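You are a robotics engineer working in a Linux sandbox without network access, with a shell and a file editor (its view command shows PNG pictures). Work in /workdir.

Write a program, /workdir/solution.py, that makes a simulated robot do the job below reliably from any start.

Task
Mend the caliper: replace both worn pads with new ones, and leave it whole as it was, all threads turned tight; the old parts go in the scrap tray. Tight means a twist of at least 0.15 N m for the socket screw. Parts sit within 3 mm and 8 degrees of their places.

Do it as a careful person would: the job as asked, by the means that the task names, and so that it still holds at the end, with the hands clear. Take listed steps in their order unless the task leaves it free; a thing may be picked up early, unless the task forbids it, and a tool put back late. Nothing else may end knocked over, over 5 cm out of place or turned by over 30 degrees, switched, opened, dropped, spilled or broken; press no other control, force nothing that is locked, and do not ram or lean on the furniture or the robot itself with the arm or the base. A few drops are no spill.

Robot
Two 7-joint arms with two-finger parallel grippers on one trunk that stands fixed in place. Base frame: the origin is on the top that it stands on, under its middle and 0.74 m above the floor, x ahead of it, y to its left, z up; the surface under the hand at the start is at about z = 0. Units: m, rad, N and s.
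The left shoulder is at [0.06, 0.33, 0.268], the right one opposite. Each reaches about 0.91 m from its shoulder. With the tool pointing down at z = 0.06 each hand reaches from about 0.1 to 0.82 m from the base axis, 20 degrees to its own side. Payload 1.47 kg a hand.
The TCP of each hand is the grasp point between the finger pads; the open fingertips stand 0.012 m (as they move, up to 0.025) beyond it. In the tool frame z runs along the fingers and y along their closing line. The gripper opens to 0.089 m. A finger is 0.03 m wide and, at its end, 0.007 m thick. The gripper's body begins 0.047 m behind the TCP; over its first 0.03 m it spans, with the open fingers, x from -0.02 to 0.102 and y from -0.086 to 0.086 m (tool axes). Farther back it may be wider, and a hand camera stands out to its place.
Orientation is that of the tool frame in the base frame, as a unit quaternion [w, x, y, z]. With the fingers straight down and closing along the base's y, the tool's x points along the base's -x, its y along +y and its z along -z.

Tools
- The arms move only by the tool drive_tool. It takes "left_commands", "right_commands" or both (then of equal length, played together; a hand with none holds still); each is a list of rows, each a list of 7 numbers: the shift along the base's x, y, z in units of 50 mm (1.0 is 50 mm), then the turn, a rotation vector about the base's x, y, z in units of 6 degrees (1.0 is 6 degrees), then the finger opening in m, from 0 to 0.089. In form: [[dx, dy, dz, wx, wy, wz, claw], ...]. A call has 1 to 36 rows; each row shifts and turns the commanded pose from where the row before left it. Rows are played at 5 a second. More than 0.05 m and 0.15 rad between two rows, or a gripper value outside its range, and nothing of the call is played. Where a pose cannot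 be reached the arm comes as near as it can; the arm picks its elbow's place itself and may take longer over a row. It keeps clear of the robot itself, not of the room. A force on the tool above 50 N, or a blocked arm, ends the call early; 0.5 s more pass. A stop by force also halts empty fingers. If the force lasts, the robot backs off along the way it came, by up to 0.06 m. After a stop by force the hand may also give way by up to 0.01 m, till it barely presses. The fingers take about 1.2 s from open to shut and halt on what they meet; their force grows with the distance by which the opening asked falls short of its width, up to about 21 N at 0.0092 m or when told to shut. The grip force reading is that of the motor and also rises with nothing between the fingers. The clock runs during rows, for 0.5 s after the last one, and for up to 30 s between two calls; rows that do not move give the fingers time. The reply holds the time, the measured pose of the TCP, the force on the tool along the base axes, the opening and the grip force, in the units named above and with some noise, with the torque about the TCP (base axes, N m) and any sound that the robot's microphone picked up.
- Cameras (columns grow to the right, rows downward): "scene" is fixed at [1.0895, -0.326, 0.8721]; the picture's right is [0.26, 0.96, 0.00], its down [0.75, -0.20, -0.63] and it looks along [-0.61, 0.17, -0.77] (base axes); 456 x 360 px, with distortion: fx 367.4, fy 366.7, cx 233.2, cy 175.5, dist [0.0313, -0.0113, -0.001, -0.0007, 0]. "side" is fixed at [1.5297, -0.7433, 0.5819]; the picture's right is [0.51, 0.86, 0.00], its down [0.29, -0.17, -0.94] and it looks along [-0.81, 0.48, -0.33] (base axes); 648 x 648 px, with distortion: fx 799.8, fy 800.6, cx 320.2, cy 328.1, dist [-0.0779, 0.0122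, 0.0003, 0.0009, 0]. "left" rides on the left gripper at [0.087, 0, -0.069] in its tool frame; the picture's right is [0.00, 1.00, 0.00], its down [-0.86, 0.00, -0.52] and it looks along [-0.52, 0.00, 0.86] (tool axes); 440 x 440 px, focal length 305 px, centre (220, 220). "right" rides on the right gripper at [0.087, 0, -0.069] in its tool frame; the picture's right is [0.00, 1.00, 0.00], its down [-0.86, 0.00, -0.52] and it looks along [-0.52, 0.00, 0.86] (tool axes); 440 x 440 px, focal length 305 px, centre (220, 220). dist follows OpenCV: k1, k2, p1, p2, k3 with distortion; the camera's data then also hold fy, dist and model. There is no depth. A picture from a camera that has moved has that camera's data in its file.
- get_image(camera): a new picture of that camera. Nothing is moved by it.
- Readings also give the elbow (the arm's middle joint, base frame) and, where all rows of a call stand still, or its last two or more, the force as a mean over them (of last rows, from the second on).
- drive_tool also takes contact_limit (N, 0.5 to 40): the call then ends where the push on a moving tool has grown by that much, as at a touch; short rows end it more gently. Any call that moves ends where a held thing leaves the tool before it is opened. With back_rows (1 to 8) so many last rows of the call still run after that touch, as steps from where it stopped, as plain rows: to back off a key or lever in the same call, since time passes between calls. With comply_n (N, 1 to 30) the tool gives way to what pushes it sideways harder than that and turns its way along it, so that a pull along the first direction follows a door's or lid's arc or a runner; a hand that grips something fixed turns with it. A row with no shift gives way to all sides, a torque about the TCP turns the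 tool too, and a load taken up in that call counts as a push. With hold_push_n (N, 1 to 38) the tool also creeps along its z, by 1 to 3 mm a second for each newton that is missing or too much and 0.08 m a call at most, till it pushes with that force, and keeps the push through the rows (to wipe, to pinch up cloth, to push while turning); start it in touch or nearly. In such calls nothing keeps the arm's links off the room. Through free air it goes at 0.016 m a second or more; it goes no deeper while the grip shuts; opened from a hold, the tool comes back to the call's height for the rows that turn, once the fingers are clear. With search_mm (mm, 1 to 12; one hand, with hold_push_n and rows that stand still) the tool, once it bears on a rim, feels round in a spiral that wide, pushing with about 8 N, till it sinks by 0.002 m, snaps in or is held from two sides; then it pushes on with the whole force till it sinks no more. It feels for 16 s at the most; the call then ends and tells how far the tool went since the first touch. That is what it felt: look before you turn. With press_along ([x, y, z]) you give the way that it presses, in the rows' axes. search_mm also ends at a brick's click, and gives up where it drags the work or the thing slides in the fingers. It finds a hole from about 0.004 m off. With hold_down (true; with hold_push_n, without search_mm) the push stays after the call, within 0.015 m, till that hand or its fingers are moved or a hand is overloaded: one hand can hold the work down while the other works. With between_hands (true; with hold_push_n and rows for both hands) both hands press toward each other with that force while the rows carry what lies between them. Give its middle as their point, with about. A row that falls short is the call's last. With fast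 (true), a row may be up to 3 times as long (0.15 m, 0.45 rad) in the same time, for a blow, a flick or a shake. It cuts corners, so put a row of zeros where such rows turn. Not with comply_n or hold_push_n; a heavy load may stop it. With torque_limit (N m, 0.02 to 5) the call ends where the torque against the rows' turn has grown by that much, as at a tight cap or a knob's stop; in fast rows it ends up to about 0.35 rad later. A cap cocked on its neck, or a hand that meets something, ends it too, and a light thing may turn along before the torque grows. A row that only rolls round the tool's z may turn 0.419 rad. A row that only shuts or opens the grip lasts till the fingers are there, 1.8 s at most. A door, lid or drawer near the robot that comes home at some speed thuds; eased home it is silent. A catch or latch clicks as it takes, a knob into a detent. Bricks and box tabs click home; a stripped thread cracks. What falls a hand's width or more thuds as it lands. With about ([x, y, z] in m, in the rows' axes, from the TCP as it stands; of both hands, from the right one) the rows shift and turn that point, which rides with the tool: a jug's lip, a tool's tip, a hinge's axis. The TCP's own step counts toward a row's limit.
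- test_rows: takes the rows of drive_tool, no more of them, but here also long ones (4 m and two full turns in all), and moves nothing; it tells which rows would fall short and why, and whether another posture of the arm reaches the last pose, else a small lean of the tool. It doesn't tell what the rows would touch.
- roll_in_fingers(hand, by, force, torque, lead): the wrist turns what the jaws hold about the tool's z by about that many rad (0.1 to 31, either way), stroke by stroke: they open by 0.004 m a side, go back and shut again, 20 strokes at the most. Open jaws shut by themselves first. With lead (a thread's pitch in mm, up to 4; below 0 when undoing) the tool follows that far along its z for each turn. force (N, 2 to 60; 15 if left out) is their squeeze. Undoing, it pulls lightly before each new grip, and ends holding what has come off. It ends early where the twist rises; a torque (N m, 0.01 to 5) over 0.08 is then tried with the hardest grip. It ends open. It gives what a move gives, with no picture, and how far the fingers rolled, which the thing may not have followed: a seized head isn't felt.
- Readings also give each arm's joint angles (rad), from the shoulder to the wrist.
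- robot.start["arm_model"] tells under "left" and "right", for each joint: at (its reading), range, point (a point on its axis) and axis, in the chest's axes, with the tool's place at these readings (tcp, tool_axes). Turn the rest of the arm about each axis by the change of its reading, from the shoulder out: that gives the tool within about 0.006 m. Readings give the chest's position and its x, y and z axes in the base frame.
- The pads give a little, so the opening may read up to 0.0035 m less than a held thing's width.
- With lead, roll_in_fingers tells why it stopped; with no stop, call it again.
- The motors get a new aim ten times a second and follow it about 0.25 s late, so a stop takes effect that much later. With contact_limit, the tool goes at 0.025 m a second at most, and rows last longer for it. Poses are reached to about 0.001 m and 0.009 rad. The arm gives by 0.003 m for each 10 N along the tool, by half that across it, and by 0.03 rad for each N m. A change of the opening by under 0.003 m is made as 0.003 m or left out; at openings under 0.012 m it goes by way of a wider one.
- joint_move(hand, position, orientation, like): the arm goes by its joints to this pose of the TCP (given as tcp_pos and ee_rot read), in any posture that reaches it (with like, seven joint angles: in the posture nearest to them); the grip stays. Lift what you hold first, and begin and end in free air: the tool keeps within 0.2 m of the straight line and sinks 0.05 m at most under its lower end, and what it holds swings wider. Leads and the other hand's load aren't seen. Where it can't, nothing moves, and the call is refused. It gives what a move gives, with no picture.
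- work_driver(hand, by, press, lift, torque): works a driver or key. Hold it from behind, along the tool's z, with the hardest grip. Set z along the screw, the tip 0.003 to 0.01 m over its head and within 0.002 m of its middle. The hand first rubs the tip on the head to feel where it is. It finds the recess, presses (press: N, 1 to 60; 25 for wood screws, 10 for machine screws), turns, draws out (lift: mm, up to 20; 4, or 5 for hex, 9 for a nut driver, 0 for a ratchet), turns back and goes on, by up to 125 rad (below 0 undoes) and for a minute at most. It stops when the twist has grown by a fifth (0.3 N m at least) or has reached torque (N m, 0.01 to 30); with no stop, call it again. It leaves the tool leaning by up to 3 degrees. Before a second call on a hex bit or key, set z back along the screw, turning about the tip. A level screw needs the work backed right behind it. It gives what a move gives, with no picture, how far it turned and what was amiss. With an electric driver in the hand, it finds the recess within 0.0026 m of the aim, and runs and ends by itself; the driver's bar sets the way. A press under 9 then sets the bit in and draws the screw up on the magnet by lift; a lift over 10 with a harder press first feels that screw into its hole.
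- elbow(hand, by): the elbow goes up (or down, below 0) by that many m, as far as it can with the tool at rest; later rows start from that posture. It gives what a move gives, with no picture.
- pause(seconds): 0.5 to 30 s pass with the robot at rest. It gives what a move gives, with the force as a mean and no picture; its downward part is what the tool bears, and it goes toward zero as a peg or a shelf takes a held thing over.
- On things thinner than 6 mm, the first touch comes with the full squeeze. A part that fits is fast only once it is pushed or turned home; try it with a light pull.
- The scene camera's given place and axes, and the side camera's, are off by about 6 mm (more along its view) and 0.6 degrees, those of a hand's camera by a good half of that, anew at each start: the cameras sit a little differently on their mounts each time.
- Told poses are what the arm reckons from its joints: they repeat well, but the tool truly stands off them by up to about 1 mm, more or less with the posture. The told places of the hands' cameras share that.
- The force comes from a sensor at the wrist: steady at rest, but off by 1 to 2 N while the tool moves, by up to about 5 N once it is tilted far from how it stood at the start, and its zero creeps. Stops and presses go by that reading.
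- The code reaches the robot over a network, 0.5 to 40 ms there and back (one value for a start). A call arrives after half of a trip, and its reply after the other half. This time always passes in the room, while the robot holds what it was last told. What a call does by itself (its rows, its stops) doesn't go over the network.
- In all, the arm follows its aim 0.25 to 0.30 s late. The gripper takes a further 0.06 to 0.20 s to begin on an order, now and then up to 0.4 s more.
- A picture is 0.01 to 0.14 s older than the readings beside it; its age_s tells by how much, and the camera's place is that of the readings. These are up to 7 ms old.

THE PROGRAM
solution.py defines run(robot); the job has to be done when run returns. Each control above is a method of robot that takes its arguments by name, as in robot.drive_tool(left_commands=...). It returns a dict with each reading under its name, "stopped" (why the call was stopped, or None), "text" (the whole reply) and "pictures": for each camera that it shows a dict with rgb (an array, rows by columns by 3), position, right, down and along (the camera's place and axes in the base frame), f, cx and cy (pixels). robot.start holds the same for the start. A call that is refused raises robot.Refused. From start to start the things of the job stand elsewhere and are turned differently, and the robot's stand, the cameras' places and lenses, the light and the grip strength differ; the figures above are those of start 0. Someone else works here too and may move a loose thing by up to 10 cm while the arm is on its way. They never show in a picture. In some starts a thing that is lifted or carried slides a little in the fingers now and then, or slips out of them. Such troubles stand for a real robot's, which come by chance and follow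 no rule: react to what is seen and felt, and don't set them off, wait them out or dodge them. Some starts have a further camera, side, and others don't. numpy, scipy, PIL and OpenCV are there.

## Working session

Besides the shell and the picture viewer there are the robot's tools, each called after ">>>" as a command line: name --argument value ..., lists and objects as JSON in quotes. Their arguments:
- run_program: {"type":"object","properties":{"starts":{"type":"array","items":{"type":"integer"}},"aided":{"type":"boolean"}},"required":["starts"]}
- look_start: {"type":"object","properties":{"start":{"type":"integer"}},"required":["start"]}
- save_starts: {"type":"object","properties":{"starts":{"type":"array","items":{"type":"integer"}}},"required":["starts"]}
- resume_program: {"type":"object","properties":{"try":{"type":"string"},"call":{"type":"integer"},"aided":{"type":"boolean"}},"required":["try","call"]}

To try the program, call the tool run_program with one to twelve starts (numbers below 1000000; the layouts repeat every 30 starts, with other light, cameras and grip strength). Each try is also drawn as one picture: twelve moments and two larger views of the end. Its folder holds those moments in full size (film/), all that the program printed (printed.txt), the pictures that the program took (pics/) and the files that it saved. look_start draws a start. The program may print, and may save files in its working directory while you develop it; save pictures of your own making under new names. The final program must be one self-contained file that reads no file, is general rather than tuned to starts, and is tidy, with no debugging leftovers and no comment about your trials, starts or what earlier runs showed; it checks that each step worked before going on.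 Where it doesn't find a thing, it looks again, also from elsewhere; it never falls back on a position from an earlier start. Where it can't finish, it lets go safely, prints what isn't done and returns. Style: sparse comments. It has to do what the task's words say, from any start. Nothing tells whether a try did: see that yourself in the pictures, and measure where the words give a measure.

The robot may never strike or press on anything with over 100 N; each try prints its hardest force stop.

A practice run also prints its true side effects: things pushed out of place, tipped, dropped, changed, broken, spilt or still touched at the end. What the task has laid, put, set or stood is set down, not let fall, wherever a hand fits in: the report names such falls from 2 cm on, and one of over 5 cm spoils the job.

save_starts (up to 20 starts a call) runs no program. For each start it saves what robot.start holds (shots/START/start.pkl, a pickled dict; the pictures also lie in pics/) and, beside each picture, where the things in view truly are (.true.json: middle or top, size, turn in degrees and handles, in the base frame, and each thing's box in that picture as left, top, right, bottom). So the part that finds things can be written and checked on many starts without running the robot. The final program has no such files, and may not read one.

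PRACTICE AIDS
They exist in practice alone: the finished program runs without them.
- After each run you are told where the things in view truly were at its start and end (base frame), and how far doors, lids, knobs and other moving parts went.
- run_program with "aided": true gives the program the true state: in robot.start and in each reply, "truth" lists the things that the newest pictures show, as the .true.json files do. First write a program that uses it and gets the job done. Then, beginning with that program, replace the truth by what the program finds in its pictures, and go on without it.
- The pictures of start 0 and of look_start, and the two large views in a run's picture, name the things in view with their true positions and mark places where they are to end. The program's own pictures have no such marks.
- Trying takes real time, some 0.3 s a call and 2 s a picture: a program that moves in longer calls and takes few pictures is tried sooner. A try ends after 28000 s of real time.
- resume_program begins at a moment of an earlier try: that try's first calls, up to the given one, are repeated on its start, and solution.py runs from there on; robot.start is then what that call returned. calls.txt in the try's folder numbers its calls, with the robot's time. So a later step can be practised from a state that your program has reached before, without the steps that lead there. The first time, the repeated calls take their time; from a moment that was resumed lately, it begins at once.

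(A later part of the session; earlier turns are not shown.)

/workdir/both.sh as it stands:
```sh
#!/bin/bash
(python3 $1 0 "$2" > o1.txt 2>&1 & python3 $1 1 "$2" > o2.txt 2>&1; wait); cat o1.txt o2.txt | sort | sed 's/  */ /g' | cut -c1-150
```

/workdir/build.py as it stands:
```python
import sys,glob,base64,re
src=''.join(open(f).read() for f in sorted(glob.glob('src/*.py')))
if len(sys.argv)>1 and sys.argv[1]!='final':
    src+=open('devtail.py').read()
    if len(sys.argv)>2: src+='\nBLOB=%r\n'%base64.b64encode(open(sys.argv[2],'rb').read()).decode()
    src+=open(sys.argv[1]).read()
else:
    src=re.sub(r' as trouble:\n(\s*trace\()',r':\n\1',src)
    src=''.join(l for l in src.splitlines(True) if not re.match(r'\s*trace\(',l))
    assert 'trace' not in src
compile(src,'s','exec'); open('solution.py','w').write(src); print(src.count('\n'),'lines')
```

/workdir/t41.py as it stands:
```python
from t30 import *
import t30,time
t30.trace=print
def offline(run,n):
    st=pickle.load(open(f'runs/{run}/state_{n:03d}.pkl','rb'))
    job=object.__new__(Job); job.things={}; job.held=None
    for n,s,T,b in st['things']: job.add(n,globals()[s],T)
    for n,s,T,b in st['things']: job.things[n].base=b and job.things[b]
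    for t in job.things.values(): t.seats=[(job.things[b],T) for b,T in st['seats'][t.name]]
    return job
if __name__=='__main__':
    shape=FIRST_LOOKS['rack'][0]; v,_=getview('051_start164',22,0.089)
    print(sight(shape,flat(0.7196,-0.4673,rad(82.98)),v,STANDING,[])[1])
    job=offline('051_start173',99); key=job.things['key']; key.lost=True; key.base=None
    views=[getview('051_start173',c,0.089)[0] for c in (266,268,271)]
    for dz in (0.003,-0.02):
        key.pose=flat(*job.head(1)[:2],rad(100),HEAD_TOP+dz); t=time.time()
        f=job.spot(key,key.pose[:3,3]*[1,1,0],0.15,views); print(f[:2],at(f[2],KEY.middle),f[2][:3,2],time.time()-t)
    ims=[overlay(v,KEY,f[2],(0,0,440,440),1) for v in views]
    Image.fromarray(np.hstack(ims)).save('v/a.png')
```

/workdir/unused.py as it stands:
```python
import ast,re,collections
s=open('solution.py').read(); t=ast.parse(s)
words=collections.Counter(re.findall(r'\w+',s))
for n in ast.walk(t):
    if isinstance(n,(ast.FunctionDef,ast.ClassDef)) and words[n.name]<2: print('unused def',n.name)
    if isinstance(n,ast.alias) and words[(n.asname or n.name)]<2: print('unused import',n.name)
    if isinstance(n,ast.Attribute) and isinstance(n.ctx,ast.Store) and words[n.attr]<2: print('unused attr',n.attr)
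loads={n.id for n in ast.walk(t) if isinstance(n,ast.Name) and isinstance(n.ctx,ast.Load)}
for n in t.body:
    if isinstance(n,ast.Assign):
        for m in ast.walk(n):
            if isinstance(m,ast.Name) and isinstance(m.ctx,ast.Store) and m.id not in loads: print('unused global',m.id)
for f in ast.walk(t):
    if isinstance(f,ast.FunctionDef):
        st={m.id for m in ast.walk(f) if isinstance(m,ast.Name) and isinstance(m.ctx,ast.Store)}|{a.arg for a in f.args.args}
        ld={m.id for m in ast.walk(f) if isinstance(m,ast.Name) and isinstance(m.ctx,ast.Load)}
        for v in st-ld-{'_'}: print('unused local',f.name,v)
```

```bash
cd /workdir && sed -i 's/job.things={}; job.held=None/job.things={}; job.held=None; job.decoys=[]/' t41.py && time ./both.sh t68.py 'screw|spring'
```

```text
070221 255 spring 2 1.40 0.0071 | [1.38 0.84] 1 | [1.48 0.87] 0 | 11
070222 222 spring 1 1.54 0.0063 | [1.45 0.83] 0 | [1.54 0.83] 0 | 16
070222 254 spring 1 1.59 0.009 | [1.5 0.91] 0 | [1.6 0.88] 0 | 17
071229 217 spring 2 1.47 0.0067 | [1.39 0.8 ] 0 | [1.47 0.83] 0 | 19
071229 251 spring 2 1.53 0.0088 | [1.47 0.87] 0 | [1.54 0.85] 0 | 15
075234 540 spring 1 1.37 0.0073 | [1.2 0.71] 0 | [1.3 0.66] 0 | 19
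075234 585 spring 1 1.40 0.0072 | [1.24 0.69] 0 | [1.4 0.66] 0 | 17
075254 602 spring 1 1.50 0.0094 | [1.5 0.84] 0 | [1.5 0.77] 0 | 12
075254 636 spring 1 1.42 0.0066 | [1.4 0.8] 0 | [1.43 0.72] 0 | 9
075299 475 spring 2 1.42 0.0069 | [1.3 0.74] 0 | [1.5 0.76] 0 | 14
076299 515 spring 2 1.64 0.0082 | [1.52 0.87] 0 | [1.65 0.91] 0 | 14
077241 512 screw 1 1.03 0.0202 | [0.67 0.55] 121 | [0.86 0.52] 37 | 9
077241 524 screw 1 1.31 0.0048 | [1.17 0.65] 13 | [1.34 0.79] 0 | 8
081257 228 spring 1 1.23 0.0068 | [1.1 0.65] 0 | [1.22 0.63] 0 | 23
081257 264 spring 1 1.19 0.0987 | [1.02 0.64] 70 | [0.85 0.6 ] 0 | 26
081263 210 spring 2 1.26 0.0071 | [1.29 0.76] 0 | [1.25 0.63] 0 | 23
081263 241 spring 2 1.33 0.0063 | [1.11 0.68] 0 | [1.34 0.73] 0 | 14
081263 388 spring 1 - 0.091 | [1.21 0.68] 0 | [1.13 0.61] 1 | 19
081263 418 spring 1 - 0.091 | [1.07 0.65] 119 | [1.26 0.7 ] 1 | 14
081264 700 screw 1 1.31 0.0846 | [0.78 0.63] 66 | [0.91 0.63] 35 | 14
081265 460 spring 1 1.53 0.0087 | [1.41 0.85] 1 | [1.51 0.82] 0 | 17
081266 728 spring 2 1.49 0.0062 | [1.43 0.87] 1 | [1.55 0.87] 0 | 15
081267 670 screw 1 1.29 0.0045 | [0.98 0.62] 0 | [1.28 0.75] 0 | 14
081267 703 screw 1 1.31 0.005 | [1.12 0.7 ] 0 | [1.33 0.77] 0 | 13
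081270 312 spring 1 1.31 0.1037 | [0.99 0.61] 41 | [0.87 0.48] 103 | 24
081273 214 spring 2 1.53 0.009 | [1.48 0.85] 0 | [1.53 0.85] 0 | 15
081273 397 spring 2 1.36 0.0912 | [1.39 0.87] 0 | [1.33 0.8 ] 0 | 15
081277 210 spring 2 1.48 0.0066 | [1.38 0.84] 0 | [1.5 0.83] 0 | 14
081277 252 spring 2 1.44 0.0087 | [1.51 0.86] 0 | [1.44 0.79] 0 | 13
082274 326 spring 1 1.57 0.0087 | [1.52 0.9 ] 0 | [1.58 0.88] 0 | 19
082278 213 spring 2 1.58 0.0088 | [1.5 0.89] 0 | [1.58 0.87] 0 | 16
082278 493 screw 1 1.43 0.0046 | [1.33 0.82] 0 | [1.44 0.8 ] 0 | 9
082279 615 screw 2 0.99 0.028 | [0.9 0.65] 33 | [0.78 0.62] 40 | 12
082279 629 screw 2 1.01 0.0062 | [1.17 0.75] 1 | [1.02 0.69] 0 | 11
082280 177 spring 1 1.49 0.0067 | [1.45 0.89] 0 | [1.5 0.78] 0 | 19
082280 213 spring 1 1.43 0.0067 | [1.27 0.76] 0 | [1.33 0.68] 0 | 15
082281 332 spring 1 1.31 0.0061 | [1.37 0.76] 0 | [1.32 0.74] 0 | 15
082281 385 spring 1 1.32 0.0068 | [1.32 0.79] 0 | [1.33 0.69] 0 | 15
082282 252 spring 2 1.37 0.0069 | [1.36 0.73] 0 | [1.26 0.6 ] 0 | 12
082282 287 spring 2 1.54 0.009 | [1.41 0.8 ] 0 | [1.55 0.85] 0 | 11
082283 252 spring 1 1.44 0.0066 | [1.59 0.93] 0 | [1.45 0.78] 0 | 12
082283 279 spring 1 1.22 0.0067 | [1.45 0.88] 0 | [1.24 0.64] 0 | 15
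082285 433 spring 2 1.53 0.009 | [1.54 0.9 ] 1 | [1.54 0.85] 0 | 14
082285 539 screw 1 1.35 0.0048 | [1.07 0.68] 1 | [1.28 0.76] 0 | 8
082286 190 spring 1 1.47 0.0061 | [1.36 0.76] 0 | [1.45 0.79] 0 | 11
082286 222 spring 1 1.55 0.0086 | [1.53 0.9 ] 0 | [1.56 0.84] 0 | 13
082288 267 spring 2 1.54 0.0093 | [1.53 0.92] 0 | [1.53 0.85] 0 | 14
082289 186 spring 1 1.27 0.01 | [1.38 0.78] 0 | [1.28 0.65] 0 | 14
082289 238 spring 1 1.26 0.0074 | [1.35 0.8 ] 0 | [1.18 0.57] 0 | 13
real	6m8.522s
user	10m39.574s
sys	0m1.604s
```

```bash
cd /workdir && cp -r src src_v19 && python3 build.py final && python3 unused.py; awk 'length>125' solution.py; cp solution.py final_v4.py; diff final_v3.py final_v4.py
```

```text
2077 lines
unused local lose self
180,181c180,181
<     def __init__(self, blocks, edges, pitch=8.0):
<         self.boxes = [box(*b[:6]) for b in blocks]
---
>     def __init__(self, blocks, edges, pitch=8.0, flats=1.0):
>         self.boxes, self.section = [box(*b[:6]) for b in blocks], np.diag([flats, 1, 1])
227a228
> BOLTS = twinned('xy', (101, 119, 53, 71, 0, 14))
233,234c234,235
<             (43.2, 54.6, -20.3, 20.3, 40, 85.3), (-43, 43, -9, 9, 30, 72), (101, 119, 53, 71, 0, 14))
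<     + [(66, 76, 33, 43, 84, 100), (-76, -66, -43, -33, 84, 100)],
---
>             (43.2, 54.6, -20.3, 20.3, 40, 85.3), (-43, 43, -9, 9, 30, 72))
>     + BOLTS + [(66, 76, 33, 43, 84, 100), (-76, -66, -43, -33, 84, 100)],
255c256
< # origin at the tip; the handle lies along x
---
> # origin at the tip; the handle lies along x, across the shaft's flats
263c264
<               line((1.95, -2.3, 0), (1.95, 2.3, 0), 12))], 6.0)
---
>               line((1.95, -2.3, 0), (1.95, 2.3, 0), 12))], 6.0, 0.82)
264a266
> PAST_TIP = Shape([(-1, 1, -1, 1, -14, -3)], [rod(-14, -3, 3.25, 10)], flats=0.82)
381c383,384
<         points = points + sides * shape.edges[:, 6:] / (norm(sides, axis=1, keepdims=True) + 1e-9)
---
>         sides *= shape.edges[:, 6:] / (norm(sides, axis=1, keepdims=True) + 1e-9)
>         points = points + sides @ (T[:3, :3] @ shape.section @ T[:3, :3].T)
412,414c415,417
< def scan(shape, poses, shifts, views, others=(), blur=2 * MM, colours=True):
<     """The best of the poses, each tried with each shift, by edges and colours; with its score from 0 to 1."""
<     best, middle, colours = (-1, poses[0]), poses[0][:3, 3], colours and len(shape.dots) > 0
---
> def matches(shape, poses, shifts, views, others=(), blur=2 * MM, colours=True):
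>     """Tries each pose with each shift, by edges and colours. Yields scores (0 to 1) and poses well apart, best first."""
>     table, middle, colours = [], poses[0][:3, 3], colours and len(shape.dots) > 0
436,438c439,448
<         if scores.max() > best[0]:
<             best = scores.max(), pose(T[:3, 3] + shifts[scores.argmax()], T[:3, :3])
<     return best
---
>         table.append(scores)
>     scores, choices = np.max(table, 0), np.argmax(table, 0)
>     while scores.max() >= 0:
>         k = scores.argmax()
>         yield scores[k], pose(shifts[k]) @ poses[choices[k]]
>         scores[norm(shifts - shifts[k], axis=1) < 0.015] = -1
> 
> 
> def scan(*args, **options):
>     return next(matches(*args, **options))
592a603,608
> def gripped(shape, hold, opening):
>     """Whether a shape at that pose in the tool frame reaches in between the finger pads."""
>     points = grid(X, Z, 0.012, 0.003) + Z * (tip_at(opening) - 0.013)
>     return clearance(np.c_[points, np.full(len(points), 2 * MM)], placed(hold, shape.boxes)) < 0
> 
> 
1271c1287,1295
<         fitted, share = refine(part.shape, T, [view], spread_of(0.4, 0.3, 1.5, 0.4, 1, 0.4), axes=axes)
---
> 
>         def fit(start, spread):
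>             F, share = refine(part.shape, start, [view], spread, axes=axes)
>             ray = view.camera[:3, 3] - F[:3, 3]
>             if part.shape is KEY and F[:3, 2] @ ray < 0.95 * norm(ray):
>                 share -= 0.2 * (refine(PAST_TIP, F, [view], spread, placed(F, KEY.boxes), radii=[1.5])[1] > 0.55)
>             return F, share * gripped(part.shape, inv(arm.pose) @ F, arm.opening)
> 
>         fitted, share = fit(T, spread_of(0.4, 0.3, 1.5, 0.4, 1, 0.4))
1280c1304
<             slid, better = refine(part.shape, slid, [view], spread_of(1.5, 0.5, 1.5, 0.7, 2, 0.7), axes=axes)
---
>             slid, better = fit(slid, spread_of(1.5, 0.5, 1.5, 0.7, 2, 0.7))
1543c1567,1569
<         single = [view.without(grown([b for t in twins for b in placed(t.pose, shape.boxes)], MM)) for view in views]
---
>         doubles = [b for t in twins for b in placed(t.pose, shape.boxes)]
>         doubles += placed(self.things['caliper'].pose, [box(*b) for b in BOLTS if shape is SCREW])
>         single = [view.without(grown(doubles, MM)) for view in views]
1574,1576c1600,1605
<                 starts.append(scan(shape, poses, shifts, bare if on_bench else single, blur=step * 0.6))
<                 _, T = search(shape, starts[-1][1:], single, 0.006, others)
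<                 note(*refine(shape, T, views, STANDING, others), on_bench or shape is SPRING)
---
>                 found = matches(shape, poses, shifts, bare if on_bench else single, blur=step * 0.6)
>                 found = list(itertools.islice(found, 8 if shape in (SCREW, SPRING) else 2))
>                 starts.append(found[0])
>                 for _, start in found:
>                     _, T = search(shape, [start], single, 0.006, others)
>                     note(*refine(shape, T, views, STANDING, others), on_bench or shape is SPRING)
```

>>> run_program --starts '[315,316,317,318,319,320,321,322,323,324,325,326]'

```text
start 315: the program ran to its end; ended at 871 s after 450 calls; force stops 0; side effects: none; picture: runs/085_start315/film.png
truly, at the start (base frame, m): new brake pad middle [0.466, -0.072, 0.04], turned 39.0 degrees; pad spring middle [0.583, 0.125, 0.099], turned 45.0 degrees; new brake pad middle [0.436, -0.034, 0.04], turned 39.0 degrees; pad spring middle [0.549, 0.159, 0.099], turned 45.0 degrees; retaining bar middle [0.566, 0.142, 0.119], turned 45.0 degrees; socket screw middle [0.607, 0.101, 0.114], turned 45.0 degrees; socket screw middle [0.525, 0.183, 0.114], turned 45.0 degrees; worn pad middle [0.581, 0.126, 0.072], turned 45.0 degrees; worn pad middle [0.55, 0.157, 0.072], turned -135.0 degrees; scrap tray top [0.782, 0.37, 0.004], turned 22.0 degrees; leaflet middle [0.411, 0.437, 0.133], turned 27.0 degrees; brake caliper middle [0.566, 0.142, 0.072], turned 45.0 degrees; hex key middle [0.257, 0.056, 0.054], turned 156.0 degrees; pad holder middle [0.452, -0.054, 0.013], turned 39.0 degrees; key holder middle [0.271, 0.088, 0.018], turned 66.0 degrees
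truly, at the end (base frame, m): new brake pad middle [0.58, 0.128, 0.072], turned 45.0 degrees; pad spring middle [0.583, 0.125, 0.099], turned 45.0 degrees; new brake pad middle [0.552, 0.155, 0.072], turned -135.0 degrees; pad spring middle [0.549, 0.159, 0.099], turned 46.0 degrees; retaining bar middle [0.566, 0.142, 0.119], turned 45.0 degrees; socket screw middle [0.607, 0.1, 0.114], turned -126.0 degrees; socket screw middle [0.525, 0.183, 0.114], turned -121.0 degrees; worn pad middle [0.817, 0.384, 0.009], turned 112.0 degrees; worn pad middle [0.756, 0.359, 0.009], turned -68.0 degrees; scrap tray top [0.782, 0.37, 0.004], turned 22.0 degrees; hex key middle [0.257, 0.056, 0.054], turned 157.0 degrees; key holder middle [0.271, 0.088, 0.018], turned 66.0 degrees; pad holder middle [0.451, -0.053, 0.013], turned 39.0 degrees; brake caliper middle [0.566, 0.142, 0.072], turned 45.0 degrees; leaflet middle [0.411, 0.437, 0.133], turned 27.0 degrees
Both pads are replaced and both screws are tight.

start 316: the program ran to its end; ended at 1076 s after 488 calls; force stops 0; side effects: none; picture: runs/085_start316/film.png
truly, at the start (base frame, m): new brake pad middle [0.275, -0.014, 0.04], turned 42.0 degrees; pad spring middle [0.512, 0.195, 0.099], turned 45.0 degrees; new brake pad middle [0.242, 0.022, 0.04], turned 42.0 degrees; pad spring middle [0.478, 0.229, 0.099], turned 45.0 degrees; retaining bar middle [0.495, 0.212, 0.119], turned 45.0 degrees; socket screw middle [0.536, 0.171, 0.114], turned 45.0 degrees; socket screw middle [0.454, 0.253, 0.114], turned 45.0 degrees; worn pad middle [0.511, 0.196, 0.072], turned 45.0 degrees; worn pad middle [0.479, 0.228, 0.072], turned -135.0 degrees; scrap tray top [0.635, 0.504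, 0.004], turned 79.0 degrees; leaflet middle [0.305, 0.529, 0.133], turned 40.0 degrees; brake caliper middle [0.495, 0.212, 0.072], turned 45.0 degrees; pad holder middle [0.26, 0.003, 0.013], turned 42.0 degrees; hex key middle [0.186, 0.172, 0.054], turned 170.0 degrees; key holder middle [0.191, 0.207, 0.018], turned 80.0 degrees; scrap tray middle [0.635, 0.504, 0.015], turned 79.0 degrees
truly, at the end (base frame, m): new brake pad middle [0.508, 0.198, 0.072], turned 45.0 degrees; pad spring middle [0.512, 0.195, 0.099], turned 45.0 degrees; new brake pad middle [0.481, 0.225, 0.072], turned -135.0 degrees; pad spring middle [0.478, 0.229, 0.099], turned 45.0 degrees; retaining bar middle [0.496, 0.212, 0.119], turned 45.0 degrees; socket screw middle [0.536, 0.171, 0.114], turned -141.0 degrees; socket screw middle [0.454, 0.253, 0.114], turned 177.0 degrees; worn pad middle [0.643, 0.542, 0.009], turned 169.0 degrees; worn pad middle [0.629, 0.477, 0.009], turned -12.0 degrees; scrap tray top [0.635, 0.504, 0.004], turned 79.0 degrees; hex key middle [0.186, 0.176, 0.054], turned 171.0 degrees; key holder middle [0.192, 0.209, 0.018], turned 81.0 degrees; pad holder middle [0.259, 0.004, 0.013], turned 42.0 degrees; brake caliper middle [0.495, 0.212, 0.072], turned 45.0 degrees; leaflet middle [0.305, 0.529, 0.133], turned 40.0 degrees
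Both pads are replaced and both screws are tight.

start 317: the program ran to its end; ended at 1053 s after 524 calls; force stops 0; side effects: none; picture: runs/085_start317/film.png
truly, at the start (base frame, m): new brake pad middle [0.261, -0.02, 0.04], turned 32.0 degrees; pad spring middle [0.512, 0.195, 0.099], turned 45.0 degrees; new brake pad middle [0.235, 0.022, 0.04], turned 32.0 degrees; pad spring middle [0.478, 0.229, 0.099], turned 45.0 degrees; retaining bar middle [0.495, 0.212, 0.119], turned 45.0 degrees; socket screw middle [0.536, 0.171, 0.114], turned 45.0 degrees; socket screw middle [0.454, 0.253, 0.114], turned 45.0 degrees; worn pad middle [0.511, 0.196, 0.072], turned 45.0 degrees; worn pad middle [0.479, 0.228, 0.072], turned -135.0 degrees; scrap tray top [0.604, 0.467, 0.004], turned 46.0 degrees; leaflet middle [0.311, 0.539, 0.133], turned 60.0 degrees; brake caliper middle [0.495, 0.212, 0.072], turned 45.0 degrees; hex key middle [0.146, 0.091, 0.054], turned 136.0 degrees; pad holder middle [0.249, 0.0, 0.013], turned 32.0 degrees; scrap tray middle [0.604, 0.467, 0.015], turned 46.0 degrees
truly, at the end (base frame, m): new brake pad middle [0.509, 0.198, 0.072], turned 45.0 degrees; pad spring middle [0.511, 0.195, 0.099], turned 46.0 degrees; new brake pad middle [0.482, 0.225, 0.072], turned -135.0 degrees; pad spring middle [0.478, 0.229, 0.099], turned 45.0 degrees; retaining bar middle [0.496, 0.212, 0.119], turned 45.0 degrees; socket screw middle [0.536, 0.171, 0.114], turned -7.0 degrees; socket screw middle [0.454, 0.253, 0.114], turned -17.0 degrees; worn pad middle [0.585, 0.486, 0.009], turned 47.0 degrees; worn pad middle [0.585, 0.486, 0.018], turned -132.0 degrees; scrap tray top [0.604, 0.467, 0.004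], turned 46.0 degrees; hex key middle [0.144, 0.093, 0.054], turned 136.0 degrees; key holder middle [0.17, 0.116, 0.018], turned 46.0 degrees; pad holder middle [0.249, 0.001, 0.013], turned 32.0 degrees; brake caliper middle [0.495, 0.212, 0.072], turned 45.0 degrees
Both pads are replaced and both screws are tight.

start 318: the program ran to its end; ended at 1802 s after 935 calls; force stops 0; side effects: none; picture: runs/085_start318/film.png
truly, at the start (base frame, m): new brake pad middle [0.778, -0.368, 0.04], turned 122.0 degrees; pad spring middle [0.512, -0.195, 0.099], turned 135.0 degrees; new brake pad middle [0.737, -0.394, 0.04], turned 122.0 degrees; pad spring middle [0.478, -0.229, 0.099], turned 135.0 degrees; retaining bar middle [0.495, -0.212, 0.119], turned 135.0 degrees; socket screw middle [0.536, -0.171, 0.114], turned 135.0 degrees; socket screw middle [0.454, -0.253, 0.114], turned 135.0 degrees; worn pad middle [0.511, -0.196, 0.072], turned 135.0 degrees; worn pad middle [0.479, -0.228, 0.072], turned -45.0 degrees; scrap tray top [0.227, -0.066, 0.004], turned 164.0 degrees; brake caliper middle [0.495, -0.212, 0.072], turned 135.0 degrees; leaflet middle [0.299, -0.537, 0.133], turned 121.0 degrees; scrap tray middle [0.227, -0.066, 0.015], turned 164.0 degrees
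truly, at the end (base frame, m): new brake pad middle [0.509, -0.199, 0.072], turned 135.0 degrees; pad spring middle [0.513, -0.196, 0.099], turned 135.0 degrees; new brake pad middle [0.482, -0.226, 0.072], turned -45.0 degrees; pad spring middle [0.479, -0.228, 0.099], turned 135.0 degrees; retaining bar middle [0.496, -0.211, 0.119], turned 135.0 degrees; socket screw middle [0.536, -0.171, 0.114], turned -80.0 degrees; socket screw middle [0.454, -0.253, 0.114], turned -11.0 degrees; worn pad middle [0.266, -0.077, 0.009], turned 74.0 degrees; worn pad middle [0.188, -0.054, 0.009], turned 73.0 degrees; scrap tray top [0.227, -0.066, 0.004], turned 164.0 degrees; hex key middle [0.711, -0.558, 0.054], turned 66.0 degrees; key holder middle [0.68, -0.546, 0.018], turned 156.0 degrees; pad holder middle [0.758, -0.38, 0.013], turned 122.0 degrees; leaflet middle [0.299, -0.537, 0.133], turned 121.0 degrees
Both pads are replaced and both screws are tight.

start 319: the program ran to its end; ended at 2216 s after 1163 calls; force stops 0; side effects: none; picture: runs/085_start319/film.png
truly, at the start (base frame, m): new brake pad middle [0.767, -0.364, 0.04], turned 155.0 degrees; pad spring middle [0.583, -0.124, 0.099], turned 135.0 degrees; new brake pad middle [0.746, -0.409, 0.04], turned 155.0 degrees; pad spring middle [0.549, -0.158, 0.099], turned 135.0 degrees; retaining bar middle [0.566, -0.141, 0.119], turned 135.0 degrees; socket screw middle [0.607, -0.1, 0.114], turned 135.0 degrees; socket screw middle [0.525, -0.182, 0.114], turned 135.0 degrees; worn pad middle [0.582, -0.125, 0.072], turned 135.0 degrees; worn pad middle [0.55, -0.157, 0.072], turned -45.0 degrees; scrap tray top [0.309, 0.028, 0.004], turned 113.0 degrees; leaflet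 middle [0.344, -0.472, 0.133], turned 137.0 degrees; brake caliper middle [0.566, -0.141, 0.072], turned 135.0 degrees; scrap tray middle [0.309, 0.028, 0.015], turned 113.0 degrees; hex key middle [0.592, -0.47, 0.054], turned -133.0 degrees; key holder middle [0.566, -0.446, 0.018], turned 137.0 degrees
truly, at the end (base frame, m): new brake pad middle [0.579, -0.128, 0.072], turned 135.0 degrees; pad spring middle [0.582, -0.125, 0.099], turned 135.0 degrees; new brake pad middle [0.552, -0.155, 0.072], turned -45.0 degrees; pad spring middle [0.549, -0.157, 0.099], turned 135.0 degrees; retaining bar middle [0.565, -0.142, 0.119], turned 135.0 degrees; socket screw middle [0.524, -0.182, 0.114], turned 26.0 degrees; socket screw middle [0.606, -0.1, 0.114], turned -36.0 degrees; worn pad middle [0.324, -0.007, 0.009], turned 24.0 degrees; worn pad middle [0.291, 0.069, 0.009], turned 23.0 degrees; scrap tray top [0.309, 0.028, 0.004], turned 113.0 degrees; hex key middle [0.594, -0.475, 0.054], turned 47.0 degrees; key holder middle [0.567, -0.449, 0.018], turned 138.0 degrees; leaflet middle [0.344, -0.472, 0.133], turned 137.0 degrees; pad holder middle [0.759, -0.386, 0.013], turned 156.0 degrees; brake caliper middle [0.565, -0.141, 0.072], turned 135.0 degrees
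Both pads are replaced and both screws are tight.

start 320: the program ran to its end; ended at 913 s after 470 calls; force stops 0; side effects: none; picture: runs/085_start320/film.png
truly, at the start (base frame, m): new brake pad middle [0.455, -0.083, 0.04], turned 47.0 degrees; pad spring middle [0.583, 0.124, 0.099], turned 45.0 degrees; new brake pad middle [0.419, -0.05, 0.04], turned 47.0 degrees; pad spring middle [0.549, 0.158, 0.099], turned 45.0 degrees; retaining bar middle [0.566, 0.141, 0.119], turned 45.0 degrees; socket screw middle [0.607, 0.1, 0.114], turned 45.0 degrees; socket screw middle [0.525, 0.182, 0.114], turned 45.0 degrees; worn pad middle [0.581, 0.126, 0.072], turned 45.0 degrees; worn pad middle [0.55, 0.157, 0.072], turned -135.0 degrees; scrap tray top [0.733, 0.486, 0.004], turned 55.0 degrees; hex key middle [0.275, 0.038, 0.054], turned 109.0 degrees; leaflet middle [0.34, 0.467, 0.133], turned 38.0 degrees; pad holder middle [0.439, -0.068, 0.013], turned 47.0 degrees; key holder middle [0.308, 0.05, 0.018], turned 19.0 degrees; brake caliper middle [0.566, 0.141, 0.072], turned 45.0 degrees; scrap tray middle [0.733, 0.486, 0.015], turned 55.0 degrees
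truly, at the end (base frame, m): new brake pad middle [0.579, 0.128, 0.072], turned 45.0 degrees; pad spring middle [0.582, 0.124, 0.099], turned 45.0 degrees; new brake pad middle [0.553, 0.155, 0.072], turned -135.0 degrees; pad spring middle [0.549, 0.159, 0.099], turned 45.0 degrees; retaining bar middle [0.566, 0.141, 0.119], turned 45.0 degrees; socket screw middle [0.607, 0.1, 0.114], turned -12.0 degrees; socket screw middle [0.525, 0.182, 0.114], turned 95.0 degrees; worn pad middle [0.758, 0.52, 0.009], turned 146.0 degrees; worn pad middle [0.72, 0.466, 0.009], turned -33.0 degrees; scrap tray top [0.733, 0.486, 0.004], turned 55.0 degrees; hex key middle [0.275, 0.041, 0.054], turned 109.0 degrees; key holder middle [0.31, 0.051, 0.018], turned 19.0 degrees; pad holder middle [0.438, -0.067, 0.013], turned 47.0 degrees; brake caliper middle [0.566, 0.141, 0.072], turned 45.0 degrees
Both pads are replaced and both screws are tight.

start 321: the program ran to its end; ended at 960 s after 476 calls; force stops 0; side effects: none; picture: runs/085_start321/film.png
truly, at the start (base frame, m): new brake pad middle [0.473, 0.677, 0.04], turned -137.0 degrees; pad spring middle [0.266, 0.441, 0.099], turned -135.0 degrees; new brake pad middle [0.506, 0.641, 0.04], turned -137.0 degrees; pad spring middle [0.3, 0.407, 0.099], turned -135.0 degrees; retaining bar middle [0.283, 0.424, 0.119], turned -135.0 degrees; socket screw middle [0.242, 0.465, 0.114], turned -135.0 degrees; socket screw middle [0.324, 0.383, 0.114], turned -135.0 degrees; worn pad middle [0.267, 0.44, 0.072], turned -135.0 degrees; worn pad middle [0.299, 0.408, 0.072], turned 45.0 degrees; scrap tray top [0.146, 0.1, 0.004], turned -143.0 degrees; brake caliper middle [0.283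, 0.424, 0.072], turned -135.0 degrees; hex key middle [0.561, 0.562, 0.054], turned -15.0 degrees; key holder middle [0.551, 0.528, 0.018], turned -105.0 degrees; pad holder middle [0.488, 0.661, 0.013], turned -137.0 degrees; leaflet middle [0.594, 0.188, 0.133], turned -131.0 degrees; scrap tray middle [0.146, 0.1, 0.015], turned -143.0 degrees
truly, at the end (base frame, m): new brake pad middle [0.297, 0.411, 0.072], turned 45.0 degrees; pad spring middle [0.266, 0.44, 0.099], turned -135.0 degrees; new brake pad middle [0.269, 0.438, 0.072], turned -135.0 degrees; pad spring middle [0.3, 0.408, 0.099], turned -136.0 degrees; retaining bar middle [0.284, 0.424, 0.119], turned -135.0 degrees; socket screw middle [0.242, 0.465, 0.114], turned 48.0 degrees; socket screw middle [0.324, 0.383, 0.114], turned 27.0 degrees; worn pad middle [0.169, 0.117, 0.009], turned 126.0 degrees; worn pad middle [0.115, 0.078, 0.009], turned -54.0 degrees; scrap tray top [0.146, 0.1, 0.004], turned -143.0 degrees; hex key middle [0.562, 0.561, 0.054], turned -15.0 degrees; key holder middle [0.552, 0.53, 0.018], turned -105.0 degrees; pad holder middle [0.488, 0.66, 0.013], turned -137.0 degrees; brake caliper middle [0.283, 0.424, 0.072], turned -135.0 degrees; leaflet middle [0.594, 0.188, 0.133], turned -131.0 degrees
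Both pads are replaced and both screws are tight.

start 322: the program ran to its end; ended at 1007 s after 492 calls; force stops 0; side effects: none; picture: runs/085_start322/film.png
truly, at the start (base frame, m): new brake pad middle [0.063, -0.182, 0.04], turned -38.0 degrees; pad spring middle [0.266, -0.441, 0.099], turned -45.0 degrees; new brake pad middle [0.093, -0.143, 0.04], turned -38.0 degrees; pad spring middle [0.3, -0.407, 0.099], turned -45.0 degrees; retaining bar middle [0.283, -0.424, 0.119], turned -45.0 degrees; socket screw middle [0.242, -0.465, 0.114], turned -45.0 degrees; socket screw middle [0.324, -0.383, 0.114], turned -45.0 degrees; worn pad middle [0.267, -0.44, 0.072], turned -45.0 degrees; worn pad middle [0.299, -0.408, 0.072], turned 135.0 degrees; scrap tray top [0.59, -0.604, 0.004], turned -11.0 degrees; brake caliper middle [0.283, -0.424, 0.072], turned -45.0 degrees; hex key middle [0.138, -0.045, 0.054], turned 74.0 degrees; leaflet middle [0.531, -0.115, 0.133], turned -35.0 degrees; key holder middle [0.171, -0.054, 0.018], turned -16.0 degrees
truly, at the end (base frame, m): new brake pad middle [0.296, -0.411, 0.072], turned 135.0 degrees; pad spring middle [0.266, -0.44, 0.099], turned -45.0 degrees; new brake pad middle [0.269, -0.437, 0.072], turned -45.0 degrees; pad spring middle [0.3, -0.407, 0.099], turned -45.0 degrees; retaining bar middle [0.283, -0.424, 0.119], turned -45.0 degrees; socket screw middle [0.242, -0.465, 0.114], turned 155.0 degrees; socket screw middle [0.324, -0.383, 0.114], turned 55.0 degrees; worn pad middle [0.582, -0.645, 0.009], turned 171.0 degrees; worn pad middle [0.597, -0.574, 0.009], turned -11.0 degrees; scrap tray top [0.59, -0.604, 0.004], turned -11.0 degrees; hex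 key middle [0.138, -0.047, 0.054], turned 75.0 degrees; key holder middle [0.174, -0.055, 0.018], turned -15.0 degrees; pad holder middle [0.076, -0.164, 0.013], turned -38.0 degrees; leaflet middle [0.531, -0.115, 0.133], turned -35.0 degrees; brake caliper middle [0.283, -0.424, 0.072], turned -45.0 degrees
Both pads are replaced and both screws are tight.

start 323: the program ran to its end; ended at 938 s after 461 calls; force stops 0; side effects: none; picture: runs/085_start323/film.png
truly, at the start (base frame, m): new brake pad middle [0.731, -0.348, 0.04], turned 121.0 degrees; pad spring middle [0.583, -0.124, 0.099], turned 135.0 degrees; new brake pad middle [0.689, -0.373, 0.04], turned 121.0 degrees; pad spring middle [0.549, -0.158, 0.099], turned 135.0 degrees; retaining bar middle [0.566, -0.141, 0.119], turned 135.0 degrees; socket screw middle [0.607, -0.1, 0.114], turned 135.0 degrees; socket screw middle [0.525, -0.182, 0.114], turned 135.0 degrees; worn pad middle [0.582, -0.125, 0.072], turned 135.0 degrees; worn pad middle [0.55, -0.157, 0.072], turned -45.0 degrees; scrap tray top [0.297, -0.034, 0.004], turned 141.0 degrees; leaflet middle [0.352, -0.435, 0.133], turned 131.0 degrees; brake caliper middle [0.566, -0.141, 0.072], turned 135.0 degrees; hex key middle [0.645, -0.453, 0.054], turned -136.0 degrees; scrap tray middle [0.297, -0.034, 0.015], turned 141.0 degrees; key holder middle [0.621, -0.428, 0.018], turned 134.0 degrees
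truly, at the end (base frame, m): new brake pad middle [0.579, -0.128, 0.072], turned 135.0 degrees; pad spring middle [0.582, -0.124, 0.099], turned 135.0 degrees; new brake pad middle [0.552, -0.155, 0.072], turned -45.0 degrees; pad spring middle [0.55, -0.158, 0.099], turned 135.0 degrees; retaining bar middle [0.565, -0.141, 0.119], turned 135.0 degrees; socket screw middle [0.607, -0.1, 0.114], turned -31.0 degrees; socket screw middle [0.525, -0.182, 0.114], turned -40.0 degrees; worn pad middle [0.327, -0.059, 0.009], turned 52.0 degrees; worn pad middle [0.266, -0.008, 0.009], turned 51.0 degrees; scrap tray top [0.297, -0.034, 0.004], turned 141.0 degrees; hex key middle [0.647, -0.454, 0.054], turned -136.0 degrees; key holder middle [0.621, -0.428, 0.018], turned 134.0 degrees; pad holder middle [0.711, -0.36, 0.013], turned 121.0 degrees; leaflet middle [0.352, -0.435, 0.133], turned 131.0 degrees; brake caliper middle [0.566, -0.141, 0.072], turned 135.0 degrees
Both pads are replaced and both screws are tight.

start 324: the program ran to its end; ended at 916 s after 456 calls; force stops 0; side effects: none; picture: runs/085_start324/film.png
truly, at the start (base frame, m): new brake pad middle [0.397, 0.652, 0.04], turned -105.0 degrees; pad spring middle [0.266, 0.441, 0.099], turned -135.0 degrees; new brake pad middle [0.444, 0.64, 0.04], turned -105.0 degrees; pad spring middle [0.3, 0.407, 0.099], turned -135.0 degrees; retaining bar middle [0.283, 0.424, 0.119], turned -135.0 degrees; socket screw middle [0.242, 0.465, 0.114], turned -135.0 degrees; socket screw middle [0.324, 0.383, 0.114], turned -135.0 degrees; worn pad middle [0.267, 0.44, 0.072], turned -135.0 degrees; worn pad middle [0.299, 0.408, 0.072], turned 45.0 degrees; scrap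 tray top [0.202, 0.195, 0.004], turned -116.0 degrees; leaflet middle [0.517, 0.128, 0.133], turned -144.0 degrees; scrap tray middle [0.202, 0.195, 0.015], turned -116.0 degrees
truly, at the end (base frame, m): new brake pad middle [0.268, 0.437, 0.072], turned -135.0 degrees; pad spring middle [0.265, 0.441, 0.099], turned -135.0 degrees; new brake pad middle [0.295, 0.41, 0.072], turned 45.0 degrees; pad spring middle [0.298, 0.407, 0.099], turned -135.0 degrees; retaining bar middle [0.282, 0.424, 0.119], turned -135.0 degrees; socket screw middle [0.241, 0.465, 0.114], turned 55.0 degrees; socket screw middle [0.323, 0.383, 0.114], turned 42.0 degrees; worn pad middle [0.19, 0.169, 0.009], turned -26.0 degrees; worn pad middle [0.218, 0.229, 0.009], turned 154.0 degrees; scrap tray top [0.202, 0.195, 0.004], turned -116.0 degrees; hex key middle [0.654, 0.474, 0.054], turned -73.0 degrees; key holder middle [0.621, 0.464, 0.018], turned -163.0 degrees; pad holder middle [0.418, 0.646, 0.013], turned -105.0 degrees; leaflet middle [0.517, 0.128, 0.133], turned -144.0 degrees; brake caliper middle [0.282, 0.424, 0.072], turned -135.0 degrees
Both pads are replaced and both screws are tight.

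start 325: the program ran to its end; ended at 917 s after 465 calls; force stops 0; side effects: none; picture: runs/085_start325/film.png
truly, at the start (base frame, m): new brake pad middle [0.798, -0.311, 0.04], turned 112.0 degrees; pad spring middle [0.512, -0.124, 0.099], turned 135.0 degrees; new brake pad middle [0.753, -0.329, 0.04], turned 112.0 degrees; pad spring middle [0.478, -0.158, 0.099], turned 135.0 degrees; retaining bar middle [0.495, -0.141, 0.119], turned 135.0 degrees; socket screw middle [0.536, -0.1, 0.114], turned 135.0 degrees; socket screw middle [0.454, -0.182, 0.114], turned 135.0 degrees; worn pad middle [0.511, -0.126, 0.072], turned 135.0 degrees; worn pad middle [0.479, -0.157, 0.072], turned -45.0 degrees; scrap tray top [0.266, 0.02, 0.004], turned 109.0 degrees; leaflet middle [0.342, -0.447, 0.133], turned 133.0 degrees; brake caliper middle [0.495, -0.141, 0.072], turned 135.0 degrees; scrap tray middle [0.266, 0.02, 0.015], turned 109.0 degrees
truly, at the end (base frame, m): new brake pad middle [0.508, -0.128, 0.072], turned 135.0 degrees; pad spring middle [0.512, -0.125, 0.099], turned 135.0 degrees; new brake pad middle [0.482, -0.156, 0.072], turned -45.0 degrees; pad spring middle [0.478, -0.159, 0.099], turned 135.0 degrees; retaining bar middle [0.495, -0.141, 0.119], turned 135.0 degrees; socket screw middle [0.536, -0.101, 0.114], turned -145.0 degrees; socket screw middle [0.454, -0.182, 0.114], turned -101.0 degrees; worn pad middle [0.252, 0.061, 0.009], turned -161.0 degrees; worn pad middle [0.28, -0.02, 0.009], turned -165.0 degrees; scrap tray top [0.266, 0.02, 0.004], turned 109.0 degrees; hex key middle [0.631, -0.493, 0.054], turned -161.0 degrees; key holder middle [0.62, -0.46, 0.018], turned 109.0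 degrees; pad holder middle [0.776, -0.319, 0.013], turned 112.0 degrees; leaflet middle [0.342, -0.447, 0.133], turned 133.0 degrees; brake caliper middle [0.495, -0.142, 0.072], turned 135.0 degrees
Both pads are replaced and both screws are tight.

start 326: the program ran to its end; ended at 905 s after 445 calls; force stops 0; side effects: none; picture: runs/085_start326/film.png
truly, at the start (base frame, m): new brake pad middle [0.5, 0.644, 0.04], turned -129.0 degrees; pad spring middle [0.266, 0.441, 0.099], turned -135.0 degrees; new brake pad middle [0.538, 0.613, 0.04], turned -129.0 degrees; pad spring middle [0.3, 0.407, 0.099], turned -135.0 degrees; retaining bar middle [0.283, 0.424, 0.119], turned -135.0 degrees; socket screw middle [0.242, 0.465, 0.114], turned -135.0 degrees; socket screw middle [0.324, 0.383, 0.114], turned -135.0 degrees; worn pad middle [0.267, 0.44, 0.072], turned -135.0 degrees; worn pad middle [0.299, 0.408, 0.072], turned 45.0 degrees; scrap tray top [0.202, 0.121, 0.004], turned -139.0 degrees; brake caliper middle [0.283, 0.424, 0.072], turned -135.0 degrees; leaflet middle [0.594, 0.218, 0.133], turned -149.0 degrees; scrap tray middle [0.202, 0.121, 0.015], turned -139.0 degrees; pad holder middle [0.518, 0.63, 0.013], turned -129.0 degrees; hex key middle [0.668, 0.568, 0.054], turned -40.0 degrees; key holder middle [0.645, 0.541, 0.018], turned -130.0 degrees
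truly, at the end (base frame, m): new brake pad middle [0.296, 0.41, 0.072], turned 45.0 degrees; pad spring middle [0.265, 0.441, 0.099], turned -136.0 degrees; new brake pad middle [0.269, 0.437, 0.072], turned -135.0 degrees; pad spring middle [0.3, 0.407, 0.099], turned -135.0 degrees; retaining bar middle [0.283, 0.424, 0.119], turned -136.0 degrees; socket screw middle [0.242, 0.465, 0.114], turned 51.0 degrees; socket screw middle [0.323, 0.383, 0.114], turned 80.0 degrees; worn pad middle [0.17, 0.092, 0.009], turned 132.0 degrees; worn pad middle [0.223, 0.14, 0.009], turned -48.0 degrees; scrap tray top [0.202, 0.121, 0.004], turned -139.0 degrees; hex key middle [0.667, 0.565, 0.054], turned -40.0 degrees; key holder middle [0.644, 0.539, 0.018], turned -130.0 degrees; pad holder middle [0.518, 0.63, 0.013], turned -129.0 degrees; leaflet middle [0.594, 0.218, 0.133], turned -149.0 degrees; brake caliper middle [0.283, 0.424, 0.072], turned -135.0 degrees
Both pads are replaced and both screws are tight.
```

```bash
cd /workdir; ls runs/085_start318 | head; head -5 runs/085_start318/calls.txt | cut -c1-300; for r in 315 316 317 318 319 320 321 322 323 324 325 326; do echo $r pics $(ls runs/085_start$r/pics/*.png | wc -l); done; cat pic.py
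```

```text
calls.txt
film
film.png
pics
printed.txt
solution.py
1 1.2 s drive_tool
2 2.2 s drive_tool
3 7.8 s joint_move
4 10.1 s joint_move
5 12.4 s joint_move
315 pics 62
316 pics 63
317 pics 73
318 pics 176
319 pics 212
320 pics 62
321 pics 71
322 pics 63
323 pics 62
324 pics 62
325 pics 62
326 pics 62
import sys,glob
def pics(run):
    calls=[int(l.split()[0]) for l in open(f'runs/{run}/calls.txt') if 'get_image' in l]
    fs=sorted(glob.glob(f'runs/{run}/pics/*.png'),key=lambda f:int(f.split('/')[-1].split('_')[0]))
    return dict(zip(calls[::-1],fs[::-1]))
if __name__=='__main__':
    from mont import mont
    P=pics(sys.argv[1]); mont([P[int(c)] for c in sys.argv[4:]],'v/a.png',int(sys.argv[2]),float(sys.argv[3]))
```

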